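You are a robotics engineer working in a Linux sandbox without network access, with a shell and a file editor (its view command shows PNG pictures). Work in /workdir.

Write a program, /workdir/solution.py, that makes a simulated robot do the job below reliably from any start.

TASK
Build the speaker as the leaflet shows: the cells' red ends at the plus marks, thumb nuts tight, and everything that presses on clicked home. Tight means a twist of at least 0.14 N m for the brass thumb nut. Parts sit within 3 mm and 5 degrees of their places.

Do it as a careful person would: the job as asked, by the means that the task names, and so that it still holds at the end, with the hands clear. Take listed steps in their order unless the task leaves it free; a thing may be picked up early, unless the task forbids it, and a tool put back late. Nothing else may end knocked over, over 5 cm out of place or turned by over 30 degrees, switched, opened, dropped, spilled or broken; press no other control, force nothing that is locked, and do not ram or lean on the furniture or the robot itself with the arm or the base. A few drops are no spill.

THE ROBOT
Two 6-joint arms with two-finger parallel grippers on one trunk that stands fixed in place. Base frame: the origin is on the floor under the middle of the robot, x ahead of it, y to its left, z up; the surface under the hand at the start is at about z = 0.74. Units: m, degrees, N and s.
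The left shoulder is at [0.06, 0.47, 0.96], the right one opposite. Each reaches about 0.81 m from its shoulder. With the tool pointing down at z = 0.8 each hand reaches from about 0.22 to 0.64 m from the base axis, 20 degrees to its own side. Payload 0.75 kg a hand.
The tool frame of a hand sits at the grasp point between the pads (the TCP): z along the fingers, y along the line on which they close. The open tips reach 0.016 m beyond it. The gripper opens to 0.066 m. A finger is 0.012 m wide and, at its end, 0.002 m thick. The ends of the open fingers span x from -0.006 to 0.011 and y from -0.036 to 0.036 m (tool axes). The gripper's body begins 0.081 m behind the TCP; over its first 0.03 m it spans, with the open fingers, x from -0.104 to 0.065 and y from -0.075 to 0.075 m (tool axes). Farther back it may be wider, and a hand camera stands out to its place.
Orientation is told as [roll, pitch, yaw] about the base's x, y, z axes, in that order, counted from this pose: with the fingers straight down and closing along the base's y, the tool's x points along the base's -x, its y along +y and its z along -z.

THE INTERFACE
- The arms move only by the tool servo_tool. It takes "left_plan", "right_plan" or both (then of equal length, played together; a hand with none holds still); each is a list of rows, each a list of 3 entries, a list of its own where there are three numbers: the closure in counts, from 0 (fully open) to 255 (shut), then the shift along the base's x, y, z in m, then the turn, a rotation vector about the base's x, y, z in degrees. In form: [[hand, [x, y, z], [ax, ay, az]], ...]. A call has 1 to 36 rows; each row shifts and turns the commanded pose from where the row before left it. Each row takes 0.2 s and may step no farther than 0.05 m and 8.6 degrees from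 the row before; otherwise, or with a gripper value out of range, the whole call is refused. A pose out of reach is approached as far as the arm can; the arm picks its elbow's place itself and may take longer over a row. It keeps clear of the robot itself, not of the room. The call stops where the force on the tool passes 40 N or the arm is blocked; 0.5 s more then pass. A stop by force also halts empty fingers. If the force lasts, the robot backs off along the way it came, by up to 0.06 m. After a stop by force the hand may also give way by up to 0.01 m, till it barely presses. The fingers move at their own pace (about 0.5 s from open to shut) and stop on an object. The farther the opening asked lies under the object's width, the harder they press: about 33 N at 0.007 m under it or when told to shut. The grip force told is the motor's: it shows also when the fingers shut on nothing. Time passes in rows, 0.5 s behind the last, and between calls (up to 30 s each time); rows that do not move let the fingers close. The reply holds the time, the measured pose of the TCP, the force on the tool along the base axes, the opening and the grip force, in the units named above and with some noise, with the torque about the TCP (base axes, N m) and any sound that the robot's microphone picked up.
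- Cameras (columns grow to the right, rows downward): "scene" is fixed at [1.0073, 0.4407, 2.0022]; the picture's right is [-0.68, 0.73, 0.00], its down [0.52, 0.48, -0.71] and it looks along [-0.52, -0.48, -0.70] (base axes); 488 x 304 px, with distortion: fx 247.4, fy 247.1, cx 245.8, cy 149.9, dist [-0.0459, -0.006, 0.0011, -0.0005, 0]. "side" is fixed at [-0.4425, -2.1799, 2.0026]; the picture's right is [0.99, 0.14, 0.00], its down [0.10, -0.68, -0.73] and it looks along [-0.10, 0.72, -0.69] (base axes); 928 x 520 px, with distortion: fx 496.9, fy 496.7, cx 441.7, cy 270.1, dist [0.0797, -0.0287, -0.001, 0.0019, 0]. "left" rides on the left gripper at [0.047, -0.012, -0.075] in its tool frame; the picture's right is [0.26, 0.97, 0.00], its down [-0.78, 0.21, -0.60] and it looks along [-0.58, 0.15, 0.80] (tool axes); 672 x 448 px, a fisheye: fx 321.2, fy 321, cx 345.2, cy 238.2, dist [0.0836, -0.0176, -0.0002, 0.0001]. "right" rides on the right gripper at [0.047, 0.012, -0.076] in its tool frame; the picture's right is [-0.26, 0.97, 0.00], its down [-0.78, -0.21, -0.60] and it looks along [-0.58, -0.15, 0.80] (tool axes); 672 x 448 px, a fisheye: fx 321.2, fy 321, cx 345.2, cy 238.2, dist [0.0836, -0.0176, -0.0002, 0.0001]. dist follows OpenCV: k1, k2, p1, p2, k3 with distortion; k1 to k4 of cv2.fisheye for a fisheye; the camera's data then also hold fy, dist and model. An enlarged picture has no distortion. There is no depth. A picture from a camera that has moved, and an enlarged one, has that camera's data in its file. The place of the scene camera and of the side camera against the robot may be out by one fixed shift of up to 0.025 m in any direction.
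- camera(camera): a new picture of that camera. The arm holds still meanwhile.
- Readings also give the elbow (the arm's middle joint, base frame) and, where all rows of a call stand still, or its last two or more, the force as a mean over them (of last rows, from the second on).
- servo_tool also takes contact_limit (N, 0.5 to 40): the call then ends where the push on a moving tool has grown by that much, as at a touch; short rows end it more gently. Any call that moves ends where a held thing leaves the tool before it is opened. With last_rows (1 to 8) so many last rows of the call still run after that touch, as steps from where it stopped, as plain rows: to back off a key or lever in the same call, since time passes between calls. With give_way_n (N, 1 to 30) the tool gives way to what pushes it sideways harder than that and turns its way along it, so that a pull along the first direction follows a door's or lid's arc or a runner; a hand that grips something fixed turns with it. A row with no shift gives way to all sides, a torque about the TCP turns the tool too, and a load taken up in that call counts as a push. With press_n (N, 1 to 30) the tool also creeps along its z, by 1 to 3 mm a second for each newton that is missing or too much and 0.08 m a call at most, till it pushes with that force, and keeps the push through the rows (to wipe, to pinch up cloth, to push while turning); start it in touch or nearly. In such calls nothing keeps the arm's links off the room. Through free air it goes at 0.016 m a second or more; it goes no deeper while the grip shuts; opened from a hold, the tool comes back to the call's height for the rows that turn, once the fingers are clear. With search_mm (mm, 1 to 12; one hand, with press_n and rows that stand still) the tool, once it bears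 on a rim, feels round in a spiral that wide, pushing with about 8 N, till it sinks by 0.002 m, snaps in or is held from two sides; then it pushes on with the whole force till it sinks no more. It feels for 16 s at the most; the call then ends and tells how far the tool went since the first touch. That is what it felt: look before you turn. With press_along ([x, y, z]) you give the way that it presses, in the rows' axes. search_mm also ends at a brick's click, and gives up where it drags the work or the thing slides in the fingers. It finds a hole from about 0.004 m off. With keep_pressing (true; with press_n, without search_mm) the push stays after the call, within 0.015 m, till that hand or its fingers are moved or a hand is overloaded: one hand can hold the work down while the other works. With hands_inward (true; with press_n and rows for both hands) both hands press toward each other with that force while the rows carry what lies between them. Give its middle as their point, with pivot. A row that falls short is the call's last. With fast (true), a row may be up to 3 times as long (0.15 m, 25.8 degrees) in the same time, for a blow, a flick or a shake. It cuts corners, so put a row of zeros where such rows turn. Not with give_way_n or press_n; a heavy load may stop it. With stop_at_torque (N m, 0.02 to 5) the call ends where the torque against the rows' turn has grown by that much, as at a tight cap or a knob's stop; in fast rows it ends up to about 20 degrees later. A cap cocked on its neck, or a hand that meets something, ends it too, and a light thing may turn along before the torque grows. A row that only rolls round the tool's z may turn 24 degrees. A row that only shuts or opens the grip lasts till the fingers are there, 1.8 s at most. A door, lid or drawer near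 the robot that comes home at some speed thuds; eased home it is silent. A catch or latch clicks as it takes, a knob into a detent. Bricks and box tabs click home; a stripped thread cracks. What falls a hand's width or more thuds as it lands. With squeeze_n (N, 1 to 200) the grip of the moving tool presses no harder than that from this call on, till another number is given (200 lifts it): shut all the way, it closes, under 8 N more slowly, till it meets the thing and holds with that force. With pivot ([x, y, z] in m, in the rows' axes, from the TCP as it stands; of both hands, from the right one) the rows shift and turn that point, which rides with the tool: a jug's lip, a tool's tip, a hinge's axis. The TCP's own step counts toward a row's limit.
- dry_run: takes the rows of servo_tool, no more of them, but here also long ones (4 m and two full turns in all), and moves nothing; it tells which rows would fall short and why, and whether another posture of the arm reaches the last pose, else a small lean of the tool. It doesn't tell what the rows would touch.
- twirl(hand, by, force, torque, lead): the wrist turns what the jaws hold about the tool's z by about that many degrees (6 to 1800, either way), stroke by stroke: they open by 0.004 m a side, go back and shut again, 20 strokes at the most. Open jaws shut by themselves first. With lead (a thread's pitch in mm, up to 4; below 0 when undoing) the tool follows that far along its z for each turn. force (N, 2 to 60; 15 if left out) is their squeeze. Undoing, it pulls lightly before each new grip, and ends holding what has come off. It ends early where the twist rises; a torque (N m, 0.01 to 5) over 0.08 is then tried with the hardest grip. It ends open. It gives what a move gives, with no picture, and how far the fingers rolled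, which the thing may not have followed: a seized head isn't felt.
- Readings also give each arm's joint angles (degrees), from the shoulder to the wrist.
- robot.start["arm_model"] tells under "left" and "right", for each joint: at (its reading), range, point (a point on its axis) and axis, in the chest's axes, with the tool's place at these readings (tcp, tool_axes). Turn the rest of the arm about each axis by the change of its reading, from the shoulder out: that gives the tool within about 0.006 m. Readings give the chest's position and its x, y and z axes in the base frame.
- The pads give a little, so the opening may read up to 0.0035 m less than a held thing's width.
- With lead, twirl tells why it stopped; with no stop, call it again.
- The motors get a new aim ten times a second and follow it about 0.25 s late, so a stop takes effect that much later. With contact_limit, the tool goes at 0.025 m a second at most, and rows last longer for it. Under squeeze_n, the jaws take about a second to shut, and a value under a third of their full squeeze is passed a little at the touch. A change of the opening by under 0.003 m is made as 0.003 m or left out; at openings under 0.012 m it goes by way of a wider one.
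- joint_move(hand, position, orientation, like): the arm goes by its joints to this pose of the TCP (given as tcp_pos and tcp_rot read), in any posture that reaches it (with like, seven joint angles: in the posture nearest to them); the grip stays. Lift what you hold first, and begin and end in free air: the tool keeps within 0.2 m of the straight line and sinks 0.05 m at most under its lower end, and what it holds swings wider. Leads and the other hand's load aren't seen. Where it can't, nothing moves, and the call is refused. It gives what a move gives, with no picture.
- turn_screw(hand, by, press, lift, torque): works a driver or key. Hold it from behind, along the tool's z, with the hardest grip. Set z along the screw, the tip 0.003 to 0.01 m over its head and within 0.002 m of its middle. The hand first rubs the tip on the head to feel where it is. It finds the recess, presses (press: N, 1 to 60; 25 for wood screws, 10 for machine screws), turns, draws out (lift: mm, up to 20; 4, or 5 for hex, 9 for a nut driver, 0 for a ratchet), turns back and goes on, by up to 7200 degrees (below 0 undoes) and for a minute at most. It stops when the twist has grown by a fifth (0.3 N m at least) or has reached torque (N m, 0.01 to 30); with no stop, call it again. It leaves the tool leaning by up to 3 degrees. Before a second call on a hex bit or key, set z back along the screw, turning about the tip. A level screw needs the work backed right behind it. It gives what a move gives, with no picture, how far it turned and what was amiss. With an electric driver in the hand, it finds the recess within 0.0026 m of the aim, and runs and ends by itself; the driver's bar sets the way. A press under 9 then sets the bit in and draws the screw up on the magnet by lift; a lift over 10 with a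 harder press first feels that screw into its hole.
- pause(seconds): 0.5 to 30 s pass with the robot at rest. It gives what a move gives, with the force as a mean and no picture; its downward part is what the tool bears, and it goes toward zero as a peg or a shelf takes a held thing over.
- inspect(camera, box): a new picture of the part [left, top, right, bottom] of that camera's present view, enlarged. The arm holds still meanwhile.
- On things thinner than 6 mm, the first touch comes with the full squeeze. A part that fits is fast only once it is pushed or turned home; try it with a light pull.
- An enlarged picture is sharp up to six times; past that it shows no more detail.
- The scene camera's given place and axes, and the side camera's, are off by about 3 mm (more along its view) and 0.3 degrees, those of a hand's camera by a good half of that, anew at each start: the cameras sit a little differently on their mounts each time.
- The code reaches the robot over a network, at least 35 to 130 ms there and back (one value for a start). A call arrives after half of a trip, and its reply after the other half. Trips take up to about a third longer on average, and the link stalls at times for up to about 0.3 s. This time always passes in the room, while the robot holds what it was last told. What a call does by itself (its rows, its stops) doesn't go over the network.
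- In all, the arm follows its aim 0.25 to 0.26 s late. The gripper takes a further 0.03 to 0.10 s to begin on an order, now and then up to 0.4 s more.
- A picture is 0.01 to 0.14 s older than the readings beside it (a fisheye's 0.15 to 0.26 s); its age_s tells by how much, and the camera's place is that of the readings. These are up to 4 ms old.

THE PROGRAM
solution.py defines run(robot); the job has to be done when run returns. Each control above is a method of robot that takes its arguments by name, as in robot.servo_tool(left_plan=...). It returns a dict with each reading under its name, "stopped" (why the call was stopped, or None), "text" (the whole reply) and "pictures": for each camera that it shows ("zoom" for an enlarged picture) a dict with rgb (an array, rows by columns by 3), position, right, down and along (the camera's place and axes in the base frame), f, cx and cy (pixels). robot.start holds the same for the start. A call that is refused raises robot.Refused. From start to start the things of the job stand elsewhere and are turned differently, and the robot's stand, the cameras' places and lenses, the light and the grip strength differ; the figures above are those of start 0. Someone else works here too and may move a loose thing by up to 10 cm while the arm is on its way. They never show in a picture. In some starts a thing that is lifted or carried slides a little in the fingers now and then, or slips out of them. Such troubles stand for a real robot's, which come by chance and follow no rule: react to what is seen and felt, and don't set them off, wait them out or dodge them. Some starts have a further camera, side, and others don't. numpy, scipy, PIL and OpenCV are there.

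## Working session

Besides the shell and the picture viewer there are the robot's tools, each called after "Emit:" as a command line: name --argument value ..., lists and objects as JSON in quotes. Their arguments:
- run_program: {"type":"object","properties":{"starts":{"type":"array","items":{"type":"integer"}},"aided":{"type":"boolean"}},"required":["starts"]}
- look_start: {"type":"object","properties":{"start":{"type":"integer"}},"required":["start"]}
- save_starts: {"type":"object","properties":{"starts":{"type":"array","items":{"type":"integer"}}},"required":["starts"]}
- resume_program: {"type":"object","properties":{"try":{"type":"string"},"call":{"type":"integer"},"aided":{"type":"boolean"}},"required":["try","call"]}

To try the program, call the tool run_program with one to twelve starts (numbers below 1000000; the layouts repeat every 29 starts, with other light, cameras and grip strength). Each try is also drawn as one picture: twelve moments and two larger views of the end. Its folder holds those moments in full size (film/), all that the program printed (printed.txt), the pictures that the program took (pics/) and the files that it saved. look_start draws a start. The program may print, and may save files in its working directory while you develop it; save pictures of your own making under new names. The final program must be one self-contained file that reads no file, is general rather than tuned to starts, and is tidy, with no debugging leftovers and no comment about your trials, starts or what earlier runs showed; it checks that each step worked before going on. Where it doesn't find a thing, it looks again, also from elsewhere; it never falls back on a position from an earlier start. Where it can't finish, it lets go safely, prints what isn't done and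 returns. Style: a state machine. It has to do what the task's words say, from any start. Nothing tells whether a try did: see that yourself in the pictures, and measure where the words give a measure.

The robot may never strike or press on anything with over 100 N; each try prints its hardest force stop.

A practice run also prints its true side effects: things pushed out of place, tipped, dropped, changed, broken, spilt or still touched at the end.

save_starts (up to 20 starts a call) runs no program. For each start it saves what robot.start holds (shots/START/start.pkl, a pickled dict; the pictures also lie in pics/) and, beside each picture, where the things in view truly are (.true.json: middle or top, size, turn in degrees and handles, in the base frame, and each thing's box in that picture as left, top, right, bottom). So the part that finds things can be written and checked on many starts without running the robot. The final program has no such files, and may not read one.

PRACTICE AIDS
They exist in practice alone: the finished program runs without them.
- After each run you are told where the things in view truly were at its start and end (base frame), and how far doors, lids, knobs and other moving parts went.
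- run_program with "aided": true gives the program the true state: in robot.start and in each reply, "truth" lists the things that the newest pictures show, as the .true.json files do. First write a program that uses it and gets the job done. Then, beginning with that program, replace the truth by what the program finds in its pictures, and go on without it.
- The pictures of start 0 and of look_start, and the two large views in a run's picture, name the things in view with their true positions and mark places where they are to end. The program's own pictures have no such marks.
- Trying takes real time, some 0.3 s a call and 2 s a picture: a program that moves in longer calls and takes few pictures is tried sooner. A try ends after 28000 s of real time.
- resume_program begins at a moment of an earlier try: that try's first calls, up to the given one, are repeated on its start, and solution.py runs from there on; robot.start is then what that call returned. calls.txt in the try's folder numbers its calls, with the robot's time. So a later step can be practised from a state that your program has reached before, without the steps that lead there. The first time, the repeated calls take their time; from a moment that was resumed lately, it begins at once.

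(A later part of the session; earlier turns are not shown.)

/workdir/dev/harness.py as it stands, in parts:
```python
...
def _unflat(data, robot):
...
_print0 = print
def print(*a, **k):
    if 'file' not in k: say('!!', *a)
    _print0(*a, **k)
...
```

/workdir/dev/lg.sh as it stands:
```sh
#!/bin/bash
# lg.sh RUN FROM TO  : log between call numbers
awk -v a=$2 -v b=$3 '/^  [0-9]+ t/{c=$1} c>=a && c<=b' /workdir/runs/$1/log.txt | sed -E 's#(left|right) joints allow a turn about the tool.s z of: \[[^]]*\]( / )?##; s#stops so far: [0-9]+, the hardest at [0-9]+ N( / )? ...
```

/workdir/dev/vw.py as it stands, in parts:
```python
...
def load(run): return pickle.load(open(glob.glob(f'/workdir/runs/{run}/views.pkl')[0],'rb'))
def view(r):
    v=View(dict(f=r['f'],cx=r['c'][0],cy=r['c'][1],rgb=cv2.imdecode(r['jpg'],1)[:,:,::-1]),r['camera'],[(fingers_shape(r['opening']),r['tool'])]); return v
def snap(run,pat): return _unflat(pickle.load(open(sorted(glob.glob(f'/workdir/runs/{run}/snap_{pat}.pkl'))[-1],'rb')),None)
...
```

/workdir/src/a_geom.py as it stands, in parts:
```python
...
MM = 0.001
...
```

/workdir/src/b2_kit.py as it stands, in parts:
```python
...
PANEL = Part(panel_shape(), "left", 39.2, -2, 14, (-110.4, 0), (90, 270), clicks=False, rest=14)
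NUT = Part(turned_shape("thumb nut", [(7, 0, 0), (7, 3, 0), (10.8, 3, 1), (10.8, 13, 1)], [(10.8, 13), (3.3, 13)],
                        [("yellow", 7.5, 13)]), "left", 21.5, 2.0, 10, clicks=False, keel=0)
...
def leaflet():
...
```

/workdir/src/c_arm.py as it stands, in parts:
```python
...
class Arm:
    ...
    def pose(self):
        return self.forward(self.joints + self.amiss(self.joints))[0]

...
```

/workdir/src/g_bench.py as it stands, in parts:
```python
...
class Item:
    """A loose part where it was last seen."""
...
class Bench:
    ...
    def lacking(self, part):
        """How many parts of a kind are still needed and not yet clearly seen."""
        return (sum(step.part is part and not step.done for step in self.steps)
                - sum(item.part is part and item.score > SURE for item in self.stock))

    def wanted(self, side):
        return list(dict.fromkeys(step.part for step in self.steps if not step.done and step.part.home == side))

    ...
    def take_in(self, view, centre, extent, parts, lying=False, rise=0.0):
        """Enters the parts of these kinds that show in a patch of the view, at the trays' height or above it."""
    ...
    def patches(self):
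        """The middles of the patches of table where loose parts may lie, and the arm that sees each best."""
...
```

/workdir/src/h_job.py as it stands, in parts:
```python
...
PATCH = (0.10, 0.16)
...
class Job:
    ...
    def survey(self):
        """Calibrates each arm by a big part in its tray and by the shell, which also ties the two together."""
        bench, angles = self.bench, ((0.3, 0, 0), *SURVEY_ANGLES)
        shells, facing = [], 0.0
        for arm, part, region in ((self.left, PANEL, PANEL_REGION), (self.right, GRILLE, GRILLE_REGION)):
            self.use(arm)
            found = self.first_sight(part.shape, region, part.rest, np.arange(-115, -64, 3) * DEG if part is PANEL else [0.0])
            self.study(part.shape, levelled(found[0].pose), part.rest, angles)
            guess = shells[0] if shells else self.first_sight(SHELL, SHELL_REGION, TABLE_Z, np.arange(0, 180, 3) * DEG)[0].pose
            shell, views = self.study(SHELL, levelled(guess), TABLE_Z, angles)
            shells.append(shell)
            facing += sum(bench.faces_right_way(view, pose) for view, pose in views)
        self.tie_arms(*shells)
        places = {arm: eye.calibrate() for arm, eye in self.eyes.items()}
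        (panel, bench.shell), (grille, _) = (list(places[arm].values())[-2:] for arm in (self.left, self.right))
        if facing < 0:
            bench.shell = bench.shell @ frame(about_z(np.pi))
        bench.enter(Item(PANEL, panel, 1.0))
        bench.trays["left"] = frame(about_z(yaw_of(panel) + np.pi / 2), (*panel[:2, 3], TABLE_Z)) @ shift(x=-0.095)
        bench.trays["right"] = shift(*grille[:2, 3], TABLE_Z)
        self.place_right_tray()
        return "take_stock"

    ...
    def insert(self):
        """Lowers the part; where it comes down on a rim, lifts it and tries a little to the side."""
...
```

```bash
cd /workdir; cat src/c_arm.py src/f_plan.py
```

```text
# ---------------------------------------------------------------- arms

OPEN_WIDTH = 0.066
TRAVEL_Z = TABLE_Z + 0.135
PLAY = np.array([0.15, 0.66, 0.25, 0.15, 0.14, 0.06]) * DEG
STIFFNESS = np.array([65.0, 245, 290, 40, 75, 10])
TOUCH_FORCE = 8.0
TURNING_JOINTS = [0, 1, 3, 4, 5, 6]
BENDING_JOINTS = [1, 2, 4]
SOUNDS = ("snap", "click", "thud", "crack")


def tool_pose(point, heading, lean=0.0):
    """Fingers down, closing across the heading, and leaning so that they point along it."""
    return frame(about_z(heading) @ turn((0, -lean, 0)) @ TOOL_DOWN, point)


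def heading_of(poses):
    return np.arctan2(-poses[..., 1, 0] - poses[..., 0, 1], poses[..., 1, 1] - poses[..., 0, 0])


def camera_pose(picture):
    axes = np.array([picture["right"], picture["down"], picture["along"]], float).T
    return frame(Rotation.from_matrix(axes).as_matrix(), picture["position"])


class Arm:
    """One arm. Poses are true ones: the joint readings plus the errors that its camera has shown them to have."""

    def __init__(self, robot, side):
        self.robot, self.side = robot, side
        model, chest = robot.start["arm_model"][side], np.round(robot.start["chest position"], 3)
        self.model_angles = np.array(model["at"])[TURNING_JOINTS] * DEG
        self.axes = unit(np.array(model["axis"])[TURNING_JOINTS])
        self.pivots = np.array(model["point"])[TURNING_JOINTS] + chest
        self.model_tool = frame(Rotation.from_matrix(np.array(model["tool_axes"]).T).as_matrix(), model["tcp"] + chest)
        self.shoulder, elbow, wrist = self.pivots[BENDING_JOINTS]
        self.upper_arm, self.forearm = np.linalg.norm(elbow - self.shoulder), np.linalg.norm(wrist - elbow)
        self.hand_length = np.linalg.norm(self.model_tool[:3, 3] - wrist)
        self.errors = np.zeros(9)
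        self.slack, self.excess = np.zeros(6), np.zeros(6)
        self.closure = 0
        self.heard = set()
        self.partner = self.load = self.grip = None
        self.roll_axis = -UP
        self.take(robot.start)

    def forward(self, angles):
        """The tool's pose at these joint angles, and how it turns and shifts with each."""
        link, axes, pivots = np.eye(4), [], []
        for axis, pivot, angle in zip(self.axes, self.pivots, angles - self.model_angles):
            axes.append(link[:3, :3] @ axis)
            pivots.append(carry(link, pivot))
            rotation = turn(axis * angle)
            link = link @ frame(rotation, pivot - rotation @ pivot)
        pose, axes = link @ self.model_tool, np.array(axes)
        return pose, np.vstack([axes.T, np.cross(axes, pose[:3, 3] - np.array(pivots)).T])

    def solve(self, pose, angles=None):
        """Joint angles for a pose, elbow up."""
        if angles is None:
            bearing = self.bearing(self.wrist_of(pose))
            senses = np.sign(self.axes[:, 2])
            angles = np.array([senses[0] * bearing, 0.4, 1.4, 0.0, 1.3, senses[5] * wrap(heading_of(pose) - bearing)])
        for _ in range(40):
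            reached, jacobian = self.forward(angles)
            step = np.linalg.solve(jacobian.T @ jacobian + 1e-6 * np.eye(6), jacobian.T @ gap(pose, reached))
            angles = angles + step * min(1.0, 0.3 / max(np.abs(step).max(), 1e-9))
            angles[2] = max(angles[2], 4 * DEG)
            if np.abs(step).max() < 1e-6:
                break
        return angles

    def amiss(self, angles, errors=None):
        """True minus read joint angles: an offset each, and a droop that grows with the tool's leverage."""
        errors = self.errors if errors is None else errors
        droop = np.zeros(6)
        droop[BENDING_JOINTS] = -errors[6:] * self.forward(angles)[1][5, BENDING_JOINTS]
        return errors[:6] + droop

    def wrist_of(self, poses):
        return poses[..., :3, 3] - self.hand_length * poses[..., :3, 2]

    def bearing(self, points):
        return np.arctan2(points[..., 1] - self.shoulder[1], points[..., 0] - self.shoulder[0])

    def spare_reach(self, poses):
        return self.upper_arm + self.forearm - np.linalg.norm(self.wrist_of(poses) - self.shoulder, axis=-1)

    def strain(self, poses):
        """0 for easy poses, 1 and more for those that are too far, too near, or too straight or twisted at the wrist."""
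        wrist = self.wrist_of(poses)
        out = wrist - self.shoulder
        distance, bearing = np.linalg.norm(out, axis=-1), self.bearing(wrist)
        cosine = (self.forearm ** 2 + distance ** 2 - self.upper_arm ** 2) / (2 * self.forearm * distance)
        slope = np.arcsin(out[..., 2] / distance) - np.arccos(np.clip(cosine, -1, 1))
        forearm = np.stack([np.cos(slope) * np.cos(bearing), np.cos(slope) * np.sin(bearing), np.sin(slope)], -1)
        bend = np.arccos(np.clip((forearm * poses[..., :3, 2]).sum(-1), -1, 1)) / DEG
        twist = np.abs(wrap(heading_of(poses) - bearing)) / DEG
        terms = [(0.035 - self.spare_reach(poses)) / 0.027, (32 - bend) / 14, (bend - 100) / 18, (twist - 100) / 50,
                 (0.25 - np.hypot(out[..., 0], out[..., 1])) / 0.07, (0.24 - np.hypot(wrist[..., 0], wrist[..., 1])) / 0.07]
        return np.maximum(np.max(terms, axis=0), 0)

    def take(self, reply):
        self.reply = reply
        rotation = Rotation.from_euler("xyz", reply[self.side + "_tcp_rot"], degrees=True).as_matrix()
        read = frame(rotation @ TOOL_DOWN, reply[self.side + "_tcp_pos"])
        angles = np.array(reply[self.side + "_joint angles"])[TURNING_JOINTS] * DEG
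        pose, jacobian = self.forward(angles)
        weight = np.array([1, 1, 1, 400, 400, 400.0])
        self.joints = angles + np.linalg.solve(jacobian.T @ (jacobian * weight[:, None]) + np.eye(6),
                                               jacobian.T @ (weight * gap(read, pose)))
        self.opening = reply[self.side + "_opening"]
        self.lift = reply[self.side + "_force"][2]
        self.torque = -pose[:3, 2] @ reply[self.side + "_torque"]
        self.heard |= {sound for sound in SOUNDS if sound in reply["text"].lower()}

    @property
    def pose(self):
        return self.forward(self.joints + self.amiss(self.joints))[0]

    def send(self, steps, rests, **options):
        """Plays these steps (turn, shift) and some still rows; tells whether nothing stopped them."""
        rows = [[self.closure, step[3:].tolist(), (step[:3] / DEG).tolist()] for step in [*steps, *np.zeros((rests, 6))]]
        for first in range(0, len(rows), 36):
            self.take(self.robot.servo_tool(**{self.side + "_plan": rows[first:first + 36]}, **options))
            self.partner.take(self.reply)
            if self.reply["stopped"]:
                self.roll_axis = self.forward(self.joints)[0][:3, 2]
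                return False
        for step in steps:
            self.roll_axis = turn(step[:3]) @ self.roll_axis
        return True

    def steps_between(self, start, end, pace):
        """Steps from one set of joint angles to another, with the wrist going straight."""
        first, last = self.forward(start)[0], self.forward(end)[0]
        fewest = int(max(np.linalg.norm(last[:3, 3] - first[:3, 3]) / pace, np.abs(end - start)[3:].max() / (12 * DEG))) + 1
        for count in range(fewest, 4 * fewest + 30):
            poses = [first]
            for share in np.arange(1, count + 1) / count:
                rotation = self.forward(start + share * (end - start))[0][:3, :3]
                wrist = (1 - share) * self.wrist_of(first) + share * self.wrist_of(last)
                poses.append(frame(rotation, wrist + self.hand_length * rotation[:, 2]))
            steps = np.array([gap(b, a) for a, b in zip(poses, poses[1:])])
            if np.linalg.norm(steps[:, :3], axis=1).max() < 8 * DEG and np.linalg.norm(steps[:, 3:], axis=1).max() < 0.045:
                return steps
        raise Trouble("no smooth way to a pose")

    def move(self, *goals, pace=0.035, rests=1, **options):
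        """Moves through poses. Each joint is sent past its place by the play that its friction leaves."""
        before = self.joints
        start = aim = before + self.slack
        steps, place = [], before
        for goal in goals:
            wanted = self.solve(goal)
            wanted = wanted - self.amiss(wanted - self.amiss(wanted))
            way = np.clip((wanted - place) / (0.08 * DEG), -1, 1)
            steps += list(self.steps_between(aim, wanted + way * PLAY, pace))
            aim, place = wanted + way * PLAY, wanted
        free = self.send(steps, rests, **options)
        moved = (np.abs(self.joints - before) > 0.1 * DEG) & (np.abs(aim - start) > 0.1 * DEG)
        self.slack = np.clip(aim - self.joints, -PLAY, PLAY) if free else np.zeros(6)
        self.slack += 0.6 * moved * free * (np.sign(way) * PLAY - self.slack)
        self.excess = (aim - self.joints - self.slack) * free
        return free

    def miss(self, goal):
        """How far the tool is from a pose, in m and in radians."""
        step = gap(goal, self.pose)
        return np.linalg.norm(step[3:]), np.linalg.norm(step[:3])

    def within_reach(self, pose):
        out = self.wrist_of(pose) - self.shoulder
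        return shift(*-unit(out * (1, 1, 0)) * 1.1 * max(0.0, 0.012 - self.spare_reach(pose))) @ pose

    def travel(self, goal, rests=3):
        """Goes up, over and down to a pose."""
        here = self.pose
        way = []
        if np.linalg.norm((goal - here)[:2, 3]) > 0.03 or self.miss(goal)[1] > 12 * DEG:
            way = [self.within_reach(shift(z=TRAVEL_Z - pose[2, 3]) @ pose) for pose in (here, goal) if pose[2, 3] < TRAVEL_Z - 0.005]
        if goal[2, 3] < TRAVEL_Z - 0.005 and way:
            self.require(self.move(*way, rests=0), way[-1], 0.03)
            way = []
        self.require(self.move(*way, goal, rests=rests), goal, 0.03)
        if self.miss(goal)[0] > 0.012:
            self.require(self.move(goal, rests=rests), goal, 0.012)

    def require(self, free, goal, tolerance):
        if not free:
            raise Trouble(f"the {self.side} arm was stopped: {self.reply['stopped']}")
        if self.miss(goal)[0] > tolerance:
            raise Trouble(f"the {self.side} arm falls short of a pose")

    def glide(self, goal, stride=0.004):
        """Goes straight down to a pose in short strides, each making good the error of the last, unless something
        holds it up. It tells how much of the way is left."""
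        load, idle = np.zeros(6), 0
        for _ in range(int(abs(self.pose[2, 3] - goal[2, 3]) / stride) + 8):
            left = self.pose[2, 3] - goal[2, 3]
            if left < 0.5 * MM:
                break
            if not self.move(shift(z=left - stride if left > 1.3 * stride else 0.0) @ goal):
                return left
            idle = idle + 1 if left - (self.pose[2, 3] - goal[2, 3]) < 0.7 * MM else 0
            load = load * (idle > 0) + self.excess
            if self.lift > TOUCH_FORCE or idle == 3:
                self.slack += load
                break
        return self.pose[2, 3] - goal[2, 3]

    def settle(self, goal, tolerance, tries=5):
        """Corrects the tool's place sideways till it is within the tolerance."""
        for _ in range(tries):
            step = gap(goal, self.pose)
            if np.hypot(*step[3:5]) < tolerance and np.linalg.norm(step[:3]) < 1.0 * DEG:
                return True
            level = min(self.pose[2, 3] - 0.3 * MM, goal[2, 3] + 1 * MM)
            self.require(self.move(shift(z=max(level - goal[2, 3], -2 * MM)) @ goal), goal, np.inf)
        return False

    def set_opening(self, width):
        self.closure = int(np.clip(round(255 * (1 - width / OPEN_WIDTH)), 0, 255))
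        self.send([], 3)

    def bear_down(self, force, step=np.zeros(6), rests=2):
        """Sends the soft joints so far past their places that the tool pushes straight down with this force,
        as it makes a step (turn, shift). A force of 0 takes all load off."""
        jacobian = self.forward(self.joints)[1]
        lead = -force * jacobian[5] / STIFFNESS
        aim = self.joints + lead + np.clip(2 * lead, -PLAY, PLAY) + np.linalg.solve(jacobian, step)
        free = self.send(self.steps_between(self.joints + self.slack, aim, 0.006), rests)
        self.slack = (aim - self.joints) * free
        return free

    def find_roll_axis(self):
        """Commands a whole pose anew, so that the axis of the commanded tool is known exactly."""
        pose = self.forward(self.joints + self.slack)[0]
        angles = Rotation.from_matrix(pose[:3, :3] @ TOOL_DOWN).as_euler("xyz", degrees=True)
        self.take(self.robot.joint_move(hand=self.side, position=pose[:3, 3].tolist(), orientation=angles.tolist(),
                                        like=list(self.reply[self.side + "_joint angles"])))
        self.roll_axis, self.slack = pose[:3, 2], np.zeros(6)

    @property
    def twist(self):
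        """How far the last joint has turned the hand, counter-clockwise from above."""
        return np.sign(self.axes[5, 2]) * self.joints[5]

    def roll(self, angle, stride=23 * DEG, rests=0, **options):
        """Turns the last joint alone, clockwise from above; tells whether nothing stopped it."""
        count = int(abs(angle) / stride) + 1
        return self.send([np.r_[self.roll_axis * angle / count, 0, 0, 0]] * count, rests, **options)


# ---------------------------------------------------------------- planning

LEANS = np.array([0, 6, 12, 17, 22, 27, 32, -8]) * DEG
RIGHTING_LEANS = np.array([50, 57, 64, 70, -46, -52, -58]) * DEG
SPINS = np.array([frame(about_z(spin * DEG)) for spin in range(0, 360, 10)])
HOVER = 0.045
RELAY_COST, HOPELESS = 1.5, 25.0
FINGER_POINTS = np.array([(x, y, z) for z, xs, ys in ((16.4, (-1.8, 3.5, 8.7), (0.8,)), (8, (-5, 10.5), (0.5, 5)), (0, (-8, 2, 12), (8.5,)),
                                                      (-10, (-12, 1, 14), (13,)), (-30, (-20, 18), (22,)))
                          for x in xs for y in ys]) * MM
CAMERA_POINTS = np.array([(x, y, z) for x, z in ((72, -62), (40, -55)) for y in (-35, 0, 35)]) * MM
BODY_POINTS = np.array([(x, y, -81) for x in (-104, -60, 20, 65) for y in (-70, -25, 25, 70)]) * MM


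def clearance(poses, opening, obstacles):
    """For each tool pose, about how far the hand stays from the table and the obstacles (shape, pose), up to 0.01 m."""
    finger = FINGER_POINTS + (0, opening / 2, 0)
    hand = np.r_[BODY_POINTS, CAMERA_POINTS, finger, finger * (1, -1, 1)]
    points = np.einsum("nij,kj->nki", poses[:, :3, :3], hand) + poses[:, None, :3, 3]
    room, body = np.minimum(points[..., 2] - TABLE_Z + 3 * MM, 0.01), slice(len(BODY_POINTS))
    room[:, :-2 * len(finger)] = np.minimum(points[:, :-2 * len(finger), 2] - TABLE_Z - 0.022, 0.01)
    for shape, pose in obstacles:
        local = carry(inverse(pose), points)
        outside = (np.abs(local - shape.middle) - shape.size / 2).max(-1)
        room[:, body] = np.minimum(room[:, body], outside[:, body] - 2 * MM)
        near = outside < 0.01
        for planes in shape.blocks if near.any() else ():
            room[near] = np.minimum(room[near], (local[near] @ planes[:, :3].T + planes[:, 3]).max(1))
    return room.min(1)


def grip_pose(spot, heading, lean, pad_x=3 * MM):
    """The tool pose with the pads over the spot and the lowest fingertip at its height."""
    pose = tool_pose((0, 0, 0), heading, lean)
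    pad, tips = carry(pose, (pad_x, 0, 11 * MM)), carry(pose, [(-1.8 * MM, 0, 16.4 * MM), (8.7 * MM, 0, 16.4 * MM)])
    pose[:3, 3] = spot - (pad[0], pad[1], tips[:, 2].min())
    return pose


def jaw_width(part):
    return min(part.width + (0.009 if part is CELL else 0.012), OPEN_WIDTH)


def best_spin(arm, part, place, grip, obstacles, opening):
    """The cost of the best way to have the part at this place with this grip, and the part's pose for it."""
    poses = place @ SPINS[:None if part.round else 1]
    tools = poses @ grip
    strain = np.maximum(arm.strain(tools), arm.strain(shift(z=part.entry + 0.03) @ tools))
    twist = np.abs(wrap(heading_of(tools) - arm.bearing(tools[:, :3, 3])))
    usable = (strain < 1) & (np.abs(tools[:, 2, 1]) < (0.1 if part.round else 1))
    cost = np.where(usable, strain ** 2 + 0.15 * twist, np.inf)
    if usable.any():
        cost[usable] += 1.5 * np.maximum(1 - clearance(tools[usable], opening, obstacles) / (4 * MM), 0) ** 2
    best = int(np.argmin(cost))
    return cost[best], poses[best]


def upright_grips(part, leans=LEANS):
    return [grip_pose(part.spot, heading, lean) for heading in part.headings for lean in leans]


def righting_grips(part):
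    """Grips aslant on the waist: the hand leans one way to take the part lying, and the other way to stand it up."""
    return [tool_pose(UP * part.waist, 0.0, lean) @ shift(-3 * MM, 0, -12 * MM) for lean in RIGHTING_LEANS]


def plan_grip(arm, part, source, target, loose, built, grips):
    """The best grip that suits both places: (cost, tool pose in the part's frame, the part's pose as picked)."""
    best = (np.inf, None, None)
    for grip in grips:
        cost, picked = best_spin(arm, part, source, grip, loose, jaw_width(part))
        if cost < best[0]:
            lean = np.arccos(min(-(picked @ grip)[2, 2], 1.0)) if part.round else np.arccos(min(-grip[2, 2], 1.0))
            cost += best_spin(arm, part, target, grip, built, part.width + 0.006)[0] + 0.6 * (lean / (20 * DEG)) ** 2
            if cost < best[0]:
                best = (cost, grip, picked)
    return best


def plan_handling(bench, arms, items, target):
    """The best way to bring one of the items to the target: (cost, grip, its pose as picked, arm, item, spot).
    Where there is a spot, it is first put down there, to be taken anew."""
    part, built = items[0].part, bench.built()
    last_grips = upright_grips(part, LEANS[:1] if part is NUT else LEANS)
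    plans = [(*plan_grip(arm, part, item.pose, target, bench.loose(item) + built, built, last_grips), arm, item, None)
             for item in items for arm in arms if not item.lying]
    plans.append((np.inf, None, None, None, items[0], None))
    for spot in bench.resting_spots(part) if part is not PANEL else ():
        least = min(plan[0] for plan in plans)
        if least < RELAY_COST + 0.5:
            break
        onward = RELAY_COST + min(plan_grip(arm, part, spot, target, bench.loose() + built, built, last_grips)[0] for arm in arms)
        for item, arm in [(item, arm) for item in items for arm in arms] if onward < least else ():
            things = bench.loose(item) + built
            cost, grip, picked = plan_grip(arm, part, item.pose, spot, things, things, righting_grips(part) if item.lying else upright_grips(part))
            plans.append((cost + onward, grip, picked, arm, item, spot))
    return min(plans, key=lambda plan: plan[0])


def footprint(shape, pose, count=13):
    low, high = shape.corners.min(0), shape.corners.max(0)
    if shape.round_about == 2:
        return carry(pose, ring_points(high[0], 0, 8))
    corners = np.array([(low[0], low[1], 0), (high[0], low[1], 0), (high[0], high[1], 0), (low[0], high[1], 0)])
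    return carry(pose, np.vstack([np.linspace(a, b, count) for a, b in zip(corners, np.roll(corners, -1, axis=0))]))


def flat_distance(shape, poses, points):
    """How far the nearest of the points lies outside the shape's outline from above, for each pose."""
    local = np.einsum("nki,nij->nkj", points - poses[:, None, :3, 3], poses[:, :3, :3])[..., :2]
    if shape.round_about == 2:
        return np.linalg.norm(local, axis=-1).min(1) - shape.size[0] / 2
    beyond = np.abs(local) - shape.size[:2] / 2
    return (np.linalg.norm(np.maximum(beyond, 0), axis=-1) + np.minimum(beyond.max(-1), 0)).min(1)


def flat_poses(xs, ys, yaws, z=TABLE_Z):
    return np.array([frame(about_z(yaw), (x, y, z)) for x, y, yaw in zip(xs, ys, yaws)])


def shell_trouble(poses, left, right, table_edge):
    """By how much (m) the worst of the later steps would be out of easy reach, for each pose of the shell."""
    def beyond(arm, x, y, allowance):
        place = poses[:, :2, :2] @ (x * MM, y * MM) + poses[:, :2, 3]
        return np.linalg.norm(place - arm.shoulder[:2], axis=1) - (arm.upper_arm + arm.forearm - 0.035) - allowance

    terms = [beyond(left, 0, y, 0.055) for y in (-18, 18)] + [beyond(left, -110, 0, 0.0), beyond(right, -24, 0, 0.06)]
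    terms += [np.minimum(beyond(left, x, y, 0.0), beyond(right, x, y, 0.0)) for x, y in STUD_PLACES]
    nearest = np.min([poses[:, 0, :2] @ np.multiply(place, MM) + poses[:, 0, 3] for place in STUD_PLACES], axis=0)
    return np.max(terms, axis=0) + 10 * np.maximum(max(table_edge + 0.016, 0.24) - nearest, 0)


def shell_grips():
    """Ways to take the shell by a wall, and how good each is."""
    walls = [((x, y * 53.75), heading) for x in (0, -45, 45, -85, 85) for y in (-1, 1) for heading in (0, 180)]
    walls += [((x * 128.75, 0), heading) for x in (-1, 1) for heading in (90, 270)]
    grips = [(grip_pose(np.array([*spot, WALL_TOP - 15]) * MM, heading * DEG, lean * DEG), abs(spot[0]) / 400 + lean / 60)
             for spot, heading in walls for lean in (0, 12, 24)]
    return np.array([grip for grip, _ in grips]), np.array([cost for _, cost in grips])


def plan_drag(arms, start, goal, obstacles, table_edge):
    """The first stretch of the best way to slide the shell to the goal: (arm, grip, the shell's poses on the way)."""
    spots = flat_poses(*np.array(np.meshgrid(table_edge + np.arange(0.1, 0.25, 0.01), goal[1, 3] + np.arange(-0.1, 0.1, 0.005), 0.0)).reshape(3, -1))
    room = np.linalg.norm(spots[:, None, :2, 3] - obstacles[:, :2], axis=2).min(1) - np.hypot(0.13, 0.055)
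    worth = np.minimum(room, 0.015) - 0.05 * np.linalg.norm((spots - goal)[:, :2, 3], axis=1)
    hub = spots[np.argmax(worth), :2, 3]
    first, least = np.r_[start[:2, 3], yaw_of(start)], wrap(yaw_of(goal) - yaw_of(start))
    grips, grip_costs = shell_grips()
    best = (np.inf, None)
    for swing in (least, least - np.sign(least) * 2 * np.pi):
        last = np.r_[goal[:2, 3], first[2] + swing]
        for corners in ([first, last], [first, np.r_[hub, first[2]], np.r_[hub, last[2]], last],
                        [first, np.r_[first[0], hub[1], first[2]], np.r_[hub, first[2]], np.r_[hub, last[2]], last]):
            path = [first]
            for a, b in zip(corners, corners[1:]):
                path += list(np.linspace(a, b, int(np.linalg.norm((b - a) * (1, 1, 0.14)) / 0.012) + 2)[1:])
            poses = flat_poses(*np.array(path).T)
            room = flat_distance(SHELL, poses, obstacles)
            cost = 300 * max(0.0, min(0.006, room[0], room[-1]) - room.min()) + 0.01 * len(poses)
            tools = poses[:, None] @ grips
            strain = np.array([arm.strain(tools) for arm in arms])
            usable = np.array([arm.strain(shift(z=0.035) @ tools) for arm in arms]) < 1
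            usable &= strain < 0.9
            stretch, at = None, 0
            for _ in range(4):
                lengths = np.cumprod(usable[:, at:], axis=1).sum(1)
                k, g = np.unravel_index(np.argmax(lengths - grip_costs - strain[:, at:].mean(1).clip(0, 1) / 2), lengths.shape)
                if lengths[k, g] < 2:
                    break
                stretch = stretch or (arms[k], grips[g], poses[:lengths[k, g]])
                at, cost = at + lengths[k, g] - 1, cost + 1
                if at == len(poses) - 1:
                    break
            cost += 0.3 * (len(poses) - 1 - at)
            if stretch and cost < best[0]:
                best = (cost, stretch)
    return best[1]
```

```bash
cd /workdir; cat src/g_bench.py src/e_eye.py
```

```text
# ---------------------------------------------------------------- the bench

PANEL_REGION, GRILLE_REGION, SHELL_REGION = (0.555, 0.275), (0.485, -0.345), (0.49, -0.02)
SURVEY_ANGLES = ((0.25, 45, 0), (0.22, -45, 12))
CLOSE_ANGLES = ((0.28, 0, 0), (0.15, 35, 0), (0.15, -35, 0))
FOUND, SURE = 0.55, 0.68


class Item:
    """A loose part where it was last seen."""

    def __init__(self, part, pose, score):
        self.part, self.pose, self.score = part, pose, score

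    @property
    def lying(self):
        return self.part.topples and self.pose[2, 2] < 0.7

    @property
    def shape(self):
        return self.part.side_shape if self.lying else self.part.shape

    @property
    def middle(self):
        return carry(self.pose, self.shape.middle)

    def spread(self, across):
        """How far it may lie from where it is believed to be."""
        return leeway(*((7, 5) if self.part is BOARD else (2, 7) if self.lying else (1.2, 4)), across, 5 if self.part is BOARD else 3)


def spot_parts(view, part, place, extent, others):
    """All parts of a kind that rest round about a place in the view as that pose does, turned any way."""
    sought, found = Item(part, place, 0.0), []
    shape = sought.shape
    turns = np.arange(0, 1 if part.round and not sought.lying else 360, 4 if part is PANEL else 7 + 5 * sought.lying) * DEG
    pitch = np.clip(shape.size.max() / 12, 1.5 * MM, 4 * MM)
    for start in view.seek(shape, place, extent, turns, pitch, 7 if part is NUT or sought.lying else 4, others):
        prior = covariance(shape, start, sought.spread(4))
        seen = view.fit(shape, start, prior, 2 * pitch, others)
        for tilt in np.array([(10, 0), (-10, 0), (0, 10), (0, -10)]) * DEG if part is BOARD and not found else ():
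            if 0.2 < seen.score < 0.75:
                other = view.fit(shape, start, prior, 2 * pitch, others, nudge(start, np.r_[tilt, 0, 0, 0, 0]))
                seen = max(seen, other, key=lambda sighting: sighting.score)
        if seen.score > FOUND and seen.shown > 0.45:
            found.append(Item(part, seen.pose, seen.score))
    return found


class Bench:
    """What is known of the table: the shell, what is built into it, the trays and the loose parts."""

    def __init__(self):
        self.steps = leaflet()
        self.shell = None
        self.stock, self.gone, self.trays = [], [], {}
        self.table_edge = None

    @property
    def closed(self):
        return any(step.done for step in self.steps if step.part is PANEL)

    def built(self):
        return [(SHELL, self.shell)] + [(step.part.shape, self.shell @ step.seat) for step in self.steps if step.done]

    def loose(self, but=None):
        return [(item.part.shape, item.pose) for item in self.stock if item is not but]

    def lacking(self, part):
        """How many parts of a kind are still needed and not yet clearly seen."""
        return (sum(step.part is part and not step.done for step in self.steps)
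                - sum(item.part is part and item.score > SURE for item in self.stock))

    def wanted(self, side):
        return list(dict.fromkeys(step.part for step in self.steps if not step.done and step.part.home == side))

    def obstacles(self):
        """Points round all that stands on the table but the shell."""
        return np.vstack([footprint(TRAY, tray, 30) for tray in self.trays.values()]
                         + [footprint(shape, pose) for shape, pose in self.loose()])

    def enter(self, item):
        """Adds a loose part, unless a better sighting claims its place or enough of its kind are known."""
        def clash(other):
            if item.part is other.part:
                return np.linalg.norm((item.middle - other.middle)[:2]) < 0.8 * item.shape.size[:2].min()
            big, small = sorted((item, other), key=lambda entry: -entry.shape.size[0])
            place = frame(None, big.middle) if big.lying else big.pose
            return flat_distance(big.shape, place[None], small.middle[None, None])[0] < (-0.005 if big.part is BOARD else 0)

        rivals = [other for other in self.stock if clash(other)]
        if all(other.score * other.shape.size[0] ** 0.2 < item.score * item.shape.size[0] ** 0.2 for other in rivals):
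            self.stock = [other for other in self.stock if other not in rivals] + [item]
        kind = sorted((other for other in self.stock if other.part is item.part), key=lambda other: -other.score)
        needed = sum(step.part is item.part and not step.done for step in self.steps)
        self.stock = [other for other in self.stock if other not in kind[needed:]]

    def strike(self, item):
        """Forgets a part that was not where it seemed to be, and trusts that place less from now on."""
        self.stock = [other for other in self.stock if other is not item]
        self.gone.append(item)

    def take_in(self, view, centre, extent, parts, lying=False, rise=0.0):
        """Enters the parts of these kinds that show in a patch of the view, at the trays' height or above it."""
        for part in parts:
            place = shift(*centre[:2], part.rest + rise)
            if lying:
                place = shift(*centre[:2], TRAY_Z - 2 * MM + rise) @ part.side_pose
            for item in spot_parts(view, part, place, extent, self.built()):
                doubts = sum(other.part is part and np.linalg.norm(other.middle - item.middle) < 0.015 for other in self.gone)
                doubts += np.linalg.norm(item.middle - self.trays[part.home][:3, 3]) > 0.31
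                item.score *= 0.8 ** doubts
                self.enter(item)

    def patches(self):
        """The middles of the patches of table where loose parts may lie, and the arm that sees each best."""
        left, right = self.trays["left"], self.trays["right"]
        middle = (left[:3, 3] + right[:3, 3]) / 2
        near = [("left", carry(left, (-0.06, 0, 0))), ("left", middle + (-0.08, 0.03, 0)), ("left", middle + (0.08, 0.03, 0)),
                ("right", carry(right, (-0.07, 0, 0))), ("right", carry(right, (0.07, 0, 0))),
                ("right", middle + (-0.08, -0.1, 0)), ("right", middle + (0.08, -0.1, 0))]
        far = [(side, carry(self.trays[side], (x, y * sign, 0))) for side, sign in (("left", 1), ("right", -1))
               for x, y in ((0.1, 0), (-0.1, 0.17), (0.08, 0.17), (-0.17, 0), (0.22, 0))]
        return near, far

    def sight_speaker(self, view, across, near=None):
        """Fits the shell, or the panel once that is on; gives the sighting as one of the shell."""
        seat = shift(z=PANEL_SEAT * MM * self.closed)
        shape = PANEL.shape if self.closed else SHELL
        others = [thing for thing in self.built()[1:] if thing[0] is not shape]
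        pivot = None if near is None else frame(None, near)
        seen = pinpoint(view, shape, self.shell @ seat, leeway(0.6, 0.4 + across / 5, across, 3), others, pivot)
        seen.pose = seen.pose @ inverse(seat)
        return seen

    def faces_right_way(self, view, pose):
        """The shell looks alike when turned round but for two pins: above 0 if they are where this pose has them."""
        spread = leeway(0.1, 0.1, 0.3, 0.3)
        scores = [view.fit(PINS, guess, spread, 0.5 * MM).agreement for guess in (pose, pose @ frame(about_z(np.pi)))]
        return scores[0] - scores[1]

    def find_table_edge(self, view):
        """The table's near edge: the first line across the view, nearer than the trays, where its colour ends."""
        limit = min(footprint(TRAY, tray)[:, 0].min() for tray in self.trays.values()) - 0.012
        middle = (self.trays["left"][1, 3] + self.trays["right"][1, 3]) / 2
        xs = limit - np.arange(0, 0.12, 0.001)
        grid = np.stack(np.meshgrid(xs, middle + np.arange(-0.1, 0.2, 0.004), [TABLE_Z], indexing="ij"), -1)[:, :, 0]
        seen = view.shows(grid.reshape(-1, 3), self.built()).reshape(grid.shape[:2])
        colours = view.sample(view.image, view.project(grid))
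        both = seen[5:] & seen[:-5]
        changed = np.linalg.norm(colours[5:] - colours[:-5], axis=2) > 0.12 * np.linalg.norm(colours[:-5], axis=2)
        lines = np.flatnonzero((changed & both).sum(1) > np.maximum(0.75 * both.sum(1), 15))
        self.table_edge = xs[lines[0] + 5] if len(lines) else limit

    def best_place(self, left, right):
        """Where on the free table the shell is easiest to work on."""
        middle = (self.trays["left"][1, 3] + self.trays["right"][1, 3]) / 2
        grid = np.meshgrid(max(self.table_edge, 0.22) + np.arange(0.058, 0.16, 0.006), middle + np.arange(-0.08, 0.081, 0.006),
                           np.arange(-120, -59, 5) * DEG)
        poses = flat_poses(*np.array(grid).reshape(3, -1))
        room = flat_distance(SHELL, poses, self.obstacles())
        cost = shell_trouble(poses, left, right, self.table_edge) + 10 * np.maximum(0.008 - room, 0)
        return poses[np.argmin(cost + 0.01 * np.abs(poses[:, 0, 0]))]

    def resting_spots(self, part):
        """Free places, on the panel or the table, where a part can be left to be taken anew."""
        spots = []
        if self.closed and part.shape.size[0] < 0.054:
            spots = [self.shell @ shift(x * MM, y * MM, PANEL_TOP * MM) for x in (-85, -42, 0, 42, 85) for y in (-41, 41)]
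            taken = np.vstack([footprint(shape, pose) for shape, pose in self.built()[4:] + self.loose()] + [np.zeros(3)])
            spots = [spot for spot in spots if flat_distance(part.shape, spot[None], taken)[0] > 3 * MM]
        yaws = np.arange(0, 1 if part.round else 360, 90) * DEG
        table = flat_poses(*np.array(np.meshgrid(self.table_edge + np.arange(0.04, 0.4, 0.02), np.arange(-0.16, 0.161, 0.04), yaws)).reshape(3, -1))
        free = flat_distance(part.shape, table, np.vstack([self.obstacles(), footprint(SHELL, self.shell, 27)])) > 0.018
        free &= table[:, 0, 3] > self.table_edge + part.shape.size[0] / 2 + 0.02
        for shape, pose in [(SHELL, self.shell)] + [(TRAY, tray) for tray in self.trays.values()]:
            free &= (np.abs(carry(inverse(pose), table[:, :3, 3])[:, :2]) > shape.size[:2] / 2).any(1)
        spots += sorted(table[free], key=lambda spot: spot[0, 3] + abs(spot[1, 3]))[:10 if part.round else 24]
        return [spot @ shift(z=-part.shape.corners[:, 2].min()) for spot in spots]


# ---------------------------------------------------------------- looking

def leeway(tilt, yaw, across, up):
    """Standard deviations, from degrees and mm."""
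    return np.array([tilt * DEG, tilt * DEG, yaw * DEG, across * MM, across * MM, up * MM])


def covariance(shape, pose, spread, pivot=None):
    """The spread, which may be given for a pivot's place and axes, with no freedom to spin for a round shape."""
    to_world = np.eye(6)
    if pivot is not None:
        to_world = np.kron(np.eye(2), pivot[:3, :3])
        to_world[3:, :3] = skew(pivot[:3, 3] - pose[:3, 3]) @ pivot[:3, :3]
    matrix = to_world @ np.diag(np.square(spread)) @ to_world.T
    if shape.round_about is not None:
        axis = np.r_[pose[:3, shape.round_about], 0, 0, 0]
        matrix = np.linalg.inv(np.linalg.inv(matrix) + 1e8 * np.outer(axis, axis))
    return matrix


def around(point, half_x, half_y, half_z=0.0):
    return box_corners((-half_x, -half_y, -half_z), (half_x, half_y, half_z)) + point


def pinpoint(view, shape, guess, spread, others=(), pivot=None, good=0.85):
    """Fits a shape near a guess; where the fit is poor, it tries other depths and the likely places round about."""
    prior = covariance(shape, guess, spread, pivot)

    def better(start, reach):
        return max(best, view.fit(shape, guess, prior, reach, others, start), key=lambda seen: seen.score)

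    best = view.fit(shape, guess, prior, min(spread[3], 4 * MM), others)
    if best.score < good - 0.1:
        extent = 2.5 * spread[3]
        pitch = max(extent / 12, 0.6 * MM)
        count = 0 if shape.round_about == 2 else min(int(2.5 * spread[2] * shape.size[0] / (3 * pitch)), 6)
        turns = np.linspace(-2.5, 2.5, 2 * count + 1) * spread[2] * min(count, 1)
        for start in view.seek(shape, guess, (extent, extent), turns, pitch, 4, others):
            best = better(start, 2.5 * pitch)
    if 0.3 < best.score < good:
        ray = unit(view.camera[:3, 3] - (guess if pivot is None else pivot)[:3, 3])
        for start in [shift(*way * depth * spread[5]) @ best.pose for way in (ray, UP) for depth in (1.2, -1.2)]:
            best = better(start, 2 * MM)
        best = better(best.pose, 3 * MM)
    return best


def discover(view, shape, centre, extent, turns, count=4):
    """The best fits of a level shape anywhere in a region, seen by a camera whose own pose is known only roughly."""
    found = []
    for guess in view.seek(shape, frame(None, centre), extent, turns, 4 * MM, count):
        prior = covariance(shape, guess, leeway(3.5, 6, 12, 14))
        best = view.fit(shape, guess, prior, 9 * MM)
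        for step in np.array([(4, 0, 0), (-4, 0, 0), (0, 4, 0), (0, -4, 0), (0, 0, 12), (0, 0, -12)]) if len(found) < 2 else ():
            if best.score < 0.8:
                ray = unit(view.camera[:3, 3] - guess[:3, 3])
                start = nudge(guess, np.r_[step[:2] * DEG, 0, ray * step[2] * MM])
                best = max(best, view.fit(shape, guess, prior, 7 * MM, start=start), key=lambda seen: seen.score)
        found.append(best)
    return sorted(found, key=lambda seen: -seen.score)


class Eye:
    """An arm's camera. It learns its own mount and the arm's joint errors from what it sees."""

    def __init__(self, arm):
        self.arm = arm
        picture = arm.robot.start["pictures"][arm.side]
        self.lens = np.array([[picture["f"], 0, picture["cx"]], [0, picture["fy"], picture["cy"]], [0, 0, 1]])
        self.distortion = np.array(picture["dist"], float)
        self.size = np.array(picture["rgb"].shape[1::-1])
        self.given_mount = inverse(arm.forward(arm.joints)[0]) @ camera_pose(picture)
        self.mount = self.given_mount.copy()
        self.mount_turn = np.zeros(3)
        self.landmarks = []

    def look(self, points):
        """An enlarged picture that takes in these points."""
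        arm = self.arm
        local = carry(inverse(arm.pose @ self.mount), points)
        rays = local[:, :2] / np.maximum(local[:, 2:], 0.01)
        rays = np.clip(rays, (-1.25, -1.05), (1.25, 0.7))
        middle, half = (rays.max(0) + rays.min(0)) / 2, np.maximum(np.ptp(rays, axis=0) / 2, 0.16)
        sides = middle + half * np.array([(-1, 0), (1, 0), (0, -1), (0, 1)])
        pixels = cv2.fisheye.distortPoints(sides[None], self.lens, self.distortion)[0]
        low = np.clip(pixels.min(0), 0, self.size - 60)
        high = np.clip(pixels.max(0), low + 50, self.size)
        picture = arm.robot.inspect(camera=arm.side, box=[int(v) for v in (*low, *high)])["pictures"]["zoom"]
        arm.joints = arm.solve(camera_pose(picture) @ inverse(self.given_mount), arm.joints)
        held = [(arm.load.shape, arm.pose @ inverse(arm.grip))] if arm.load else []
        return View(picture, arm.pose @ self.mount, [(fingers_shape(arm.opening), arm.pose), *held])

    def lookout(self, target, distance, swing=0.0, lean=0.0):
        """A pose from which the camera has the target at about this distance, clear of the fingers."""
        arm, target = self.arm, np.asarray(target, float)
        poses = []
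        for extra in np.array([0, 5, -5, 10, -10, 15, 20, -20, 25, 30, 35, 40]) * DEG:
            for share in (1.0, 0.5, 0.0):
                pose = tool_pose((0, 0, 0), arm.bearing(target) + share * swing, lean + extra)
                sight = pose[:3, :3] @ turn((0, -6 * DEG, 0)) @ UP
                pose[:3, 3] = target - distance * sight - pose[:3, :3] @ self.mount[:3, 3]
                pose[2, 3] = max(pose[2, 3], TRAVEL_Z - 0.025)
                poses.append(pose)
        strain = arm.strain(np.array(poses))
        return poses[int(np.argmin(np.maximum(strain, 0.5)))]

    def learn_mount(self):
        """Finds the camera's true place on the hand from the open fingers, if need be against other backgrounds."""
        arm, shape = self.arm, fingers_shape(self.arm.opening)
        shape.blocks = []
        shifts = [shift(x * MM, y * MM, z * MM) for x in range(-4, 5, 2) for y in (-3, -1, 1, 3) for z in range(-6, 7, 3)]
        for least in (0.9, 0.9, 0.7):
            arm.send([], 2)
            view = self.look(carry(arm.pose, shape.corners))
            view.covers, tool = [], arm.pose
            seen = max((view.fit(shape, tool, leeway(0.02, 0.02, 2.5, 2.5), 2.5 * MM, start=tool @ start) for start in shifts),
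                       key=lambda seen: seen.agreement)
            if seen.agreement > least:
                self.mount[:3, 3] -= (inverse(tool) @ seen.pose)[:3, 3]
                return
            arm.travel(shift(-0.03, np.sign(arm.shoulder[1]) * 0.03) @ tool)

    def note(self, name, seen, level, round_shape=False):
        """Keeps the sighting of a level thing that stands still at a known height, to calibrate by."""
        noise = np.hypot(seen.spread, leeway(0.2, 0.15, 0.6, 0.6))
        noise[2] = np.inf if round_shape else noise[2]
        self.landmarks.append((name, self.arm.joints, inverse(self.arm.pose @ self.mount) @ seen.pose, level, noise))

    def calibrate(self):
        """Fits the joint errors and the mount's turn to all landmarks; gives where these now are."""
        arm = self.arm
        names = list(dict.fromkeys(mark[0] for mark in self.landmarks))
        unturned = frame(turn(-self.mount_turn) @ self.mount[:3, :3], self.mount[:3, 3])
        expected = np.r_[np.full(6, 2.0), np.full(3, 3.0), np.full(3, 0.25)] * DEG

        def sightings(values):
            mount = nudge(unturned, np.r_[values[9:], 0, 0, 0])
            return [arm.forward(joints + arm.amiss(joints, values[:9]))[0] @ mount @ local for _, joints, local, _, _ in self.landmarks]

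        def places(poses):
            found = {}
            for name in names:
                own = [(pose, mark[3]) for pose, mark in zip(poses, self.landmarks) if mark[0] == name]
                yaw = np.angle(sum(np.exp(1j * yaw_of(pose)) for pose, _ in own))
                found[name] = frame(about_z(yaw), (*np.mean([pose[:2, 3] for pose, _ in own], axis=0), own[0][1]))
            return found

        def residuals(values):
            values = np.r_[arm.errors[0], values[1:]]
            poses = sightings(values)
            found = places(poses)
            misfits = np.concatenate([gap(pose, found[mark[0]]) / mark[4] for pose, mark in zip(poses, self.landmarks)])
            return np.r_[misfits / (1 + (misfits / 3) ** 2) ** 0.25, values / expected]

        values = least_squares(residuals, np.r_[arm.errors, self.mount_turn], x_scale=DEG, max_nfev=8).x
        values[0] = arm.errors[0]
        arm.errors, self.mount_turn = values[:9], values[9:]
        self.mount = nudge(unturned, np.r_[self.mount_turn, 0, 0, 0])
        return places(sightings(values))
```

```bash
cd /workdir; cat dev/vw.py; cat dev/s.sh; cat dev/guard.py; cat dev/resume.py; ls runs | tail -30
```

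```text
# vw.py RUN "idx list" size cols [nofit]
import sys,pickle,glob; sys.path.insert(0,'/workdir'); sys.path.insert(0,'/workdir/dev')
import numpy as np,cv2
from plot import grid
src=''.join(open(f).read() for f in sorted(glob.glob('/workdir/src/*.py')))+open('/workdir/dev/harness.py').read()
exec(compile(src,'sol','exec'))
def load(run): return pickle.load(open(glob.glob(f'/workdir/runs/{run}/views.pkl')[0],'rb'))
def view(r):
    v=View(dict(f=r['f'],cx=r['c'][0],cy=r['c'][1],rgb=cv2.imdecode(r['jpg'],1)[:,:,::-1]),r['camera'],[(fingers_shape(r['opening']),r['tool'])]); return v
def snap(run,pat): return _unflat(pickle.load(open(sorted(glob.glob(f'/workdir/runs/{run}/snap_{pat}.pkl'))[-1],'rb')),None)
def overlay(v,im,shape,pose,others=()):
    e,_=v.edges_of(shape,pose,others)
    if len(e):
        fin=max(2,.45*MM/v.pixel_size(carry(pose,shape.middle))); off,st,_=v.probe(pose,e,1.5*fin)
        for u,o,k in zip(v.project(carry(pose,e[:,:3])),off,st): cv2.circle(im,tuple(np.round(u*16).astype(int)),22,(0,255,0) if k>.3 and abs(o)<.7*fin else (0,0,255),-1,cv2.LINE_AA,4)
def base(v): return np.ascontiguousarray((255*(v.rgb[:,:,::-1]/255)**.75).astype(np.uint8))
def picture(r,size,fits=True,label=''):
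    v=view(r); im=base(v)
    for f in r['fits'] if fits else ():
        if f['shape']: overlay(v,im,_NAMED[f['shape']],f['pose'],[(_NAMED[n],p) for n,p in f['others']])
    k=size/max(im.shape[:2]); im=cv2.resize(im,None,fx=k,fy=k,interpolation=cv2.INTER_AREA if k<1 else cv2.INTER_CUBIC); cv2.putText(im,f"{label}{r['n']} {r['state']}",(3,14),0,.5,(0,255,255)); return im
if __name__=='__main__':
    ims=[]
    for run in sys.argv[1].split(','):
        V=load(run); ims+=[picture(V[i],int(sys.argv[3]),len(sys.argv)<6,run.split('start')[-1]+':') for i in eval(sys.argv[2]) if i<len(V)]
    grid(ims,int(sys.argv[4]))
__all__=[k for k in globals() if not k.startswith('__')]
#!/bin/bash
# s.sh RUN FROM TO : short log
/workdir/dev/lg.sh $1 $2 $3 ${4:-190} | grep -v "^ [0-9]* t[0-9]* [lr] n[0-9]* d[^s]*$"


import faulthandler as _fh, sys as _sys
_run_inner = run
def run(robot):
    _fh.dump_traceback_later(LIMIT_S, exit=True, file=_sys.__stderr__)
    try: _run_inner(robot)
    finally: _fh.cancel_dump_traceback_later()
# resume.py RUN CALL STATE -> writes dev/_res.py
import sys,glob,zlib,base64
f=glob.glob(f'/workdir/runs/{sys.argv[1]}/snap_{int(sys.argv[2]):04d}_{sys.argv[3]}.pkl')[0]
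open('/workdir/dev/_res.py','w').write(f"\nRESUME=({int(sys.argv[2])},{base64.b64encode(zlib.compress(open(f,'rb').read()))!r})\n")
021_start19
022_start19
023_start19
024_start19
025_start19
026_start19
027_start19
028_start19
029_start0
029_start1
029_start11
029_start13
029_start16
029_start2
029_start22
029_start25
029_start3
029_start5
029_start6
029_start8
030_start1
030_start10
030_start12
030_start14
030_start2
030_start22
030_start3
030_start4
030_start7
030_start9
```

```bash
cd /workdir; grep -n "STATE take_stock" -A60 runs/030_start3/log.txt | grep -E "STATE|view|stock" | head -50; cat > /tmp/t1.py <<'E'
import sys,time; sys.path.insert(0,'/workdir/dev')
from vw import *
run='030_start3'
V=load(run); job=snap(run,'*_shift_shell')
import glob
job=_unflat(pickle.load(open(sorted(glob.glob(f'/workdir/runs/{run}/snap_*_shift_shell.pkl'))[0],'rb')),None)
b=job.bench; b.gone=[]; b.steps=leaflet(); b.stock=[i for i in b.stock if i.part in (PANEL,)]
b.stock=[Item(i.part,i.pose,i.score) for i in b.stock]
vs=[r for r in V if r['state']=='take_stock']
near=b.patches()[0]
for side in('right','left'):
    cs=[c for s,c in near if s==side]; rs=[r for r in vs if r['side']==side]
    parts=[p for p in b.wanted(side) if p is not PANEL]
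    t=time.time()
    for r,c in zip(rs,cs): b.take_in(view(r),c,PATCH,parts)
    print(side,time.time()-t,[(p.name,b.lacking(p)) for p in parts])
    for r,c in zip(rs,cs): b.take_in(view(r),c,PATCH,[p for p in parts if p.topples and p is not NUT and b.lacking(p)>0],True)
    print(time.time()-t)
for i in b.stock: _print0(i.part.name,'%.2f'%i.score,i.lying,i.middle/MM, i.pose[:3,2])
E
timeout 300 python3 /tmp/t1.py
```

```text
96:STATE take_stock call 42 step -1 None right t65 real68
98- view 18 right call 44 (435.1 -328.9 948.7 | 0.3 -0.2 -72.0)
110- view 19 right call 46 (572.7 -338.9 938.0 | -0.5 0.0 -8.7)
121- view 20 right call 48 (410.9 -110.2 952.7 | 1.1 0.0 2.7)
128- view 21 right call 50 (522.3 -114.5 933.5 | 14.5 -0.6 -4.7)
138- view 22 left call 53 (421.7 337.2 940.0 | -0.0 0.3 -168.2)
147- view 23 left call 55 (413.6 41.2 935.6 | 0.2 0.9 153.7)
149- view 24 left call 57 (513.6 62.1 925.9 | 17.3 -6.7 -21.9)
151- view 25 left call 59 (271.5 62.9 969.2 | -0.7 -0.7 154.3)
153-  stock front panel 1.00 (559.1 317.8 758.0 | 0.0 0.0 -92.7)
154-  stock grille 1.00 (502.6 -382.4 743.2 | 0.0 0.0 -0.0)
155-  stock grille 0.96 (509.5 -263.1 742.9 | -0.1 -0.0 0.0)
156-  stock tweeter 0.89 (434.7 -388.1 740.8 | -0.0 0.1 0.0)
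right 4.658223390579224 [('driver', np.int64(0)), ('grille', np.int64(0)), ('tweeter', np.int64(0)), ('volume knob', np.int64(0)), ('green cap', np.int64(0)), ('white cap', np.int64(0)), ('orange cap', np.int64(0))]
4.75614595413208
left 4.042444229125977 [('cell', np.int64(0)), ('amplifier board', np.int64(0)), ('thumb nut', np.int64(0))]
4.110626459121704
front panel 1.00 False [559.09 317.79 760.  ] [0. 0. 1.]
grille 1.00 False [ 501.66 -382.22  750.95] [-0.  0.  1.]
grille 0.96 False [ 509.52 -263.06  750.82] [-0. -0.  1.]
tweeter 0.89 False [ 434.73 -388.07  750.54] [-0.  0.  1.]
volume knob 0.81 False [ 439.06 -317.97  752.21] [-0.  0.  1.]
green cap 0.96 False [ 382.85 -369.69  750.03] [0. 0. 1.]
orange cap 0.98 False [ 386.66 -314.9   751.11] [ 0. -0.  1.]
driver 0.95 False [ 595.19 -267.43  761.91] [0. 0. 1.]
driver 0.92 False [ 587.4  -387.52  761.81] [-0. -0.  1.]
tweeter 0.71 False [ 411.67 -153.35  754.17] [ 0. -0.  1.]
white cap 0.94 False [ 436.55 -233.61  750.69] [-0.  0.  1.]
cell 0.71 False [429.21 251.22 752.25] [-0. -0.  1.]
cell 0.80 False [477.2  249.73 752.47] [-0. -0.  1.]
amplifier board 0.83 False [429.42 399.78 765.74] [-0.28 -0.04  0.96]
thumb nut 0.89 False [369.02 292.9  747.26] [0.   0.01 1.  ]
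thumb nut 0.88 False [371.89 351.78 747.92] [ 0.   -0.01  1.  ]
thumb nut 0.88 False [374.68 409.71 748.21] [-0.  0.  1.]
thumb nut 0.84 False [366.29 235.18 747.92] [-0. -0.  1.]
```

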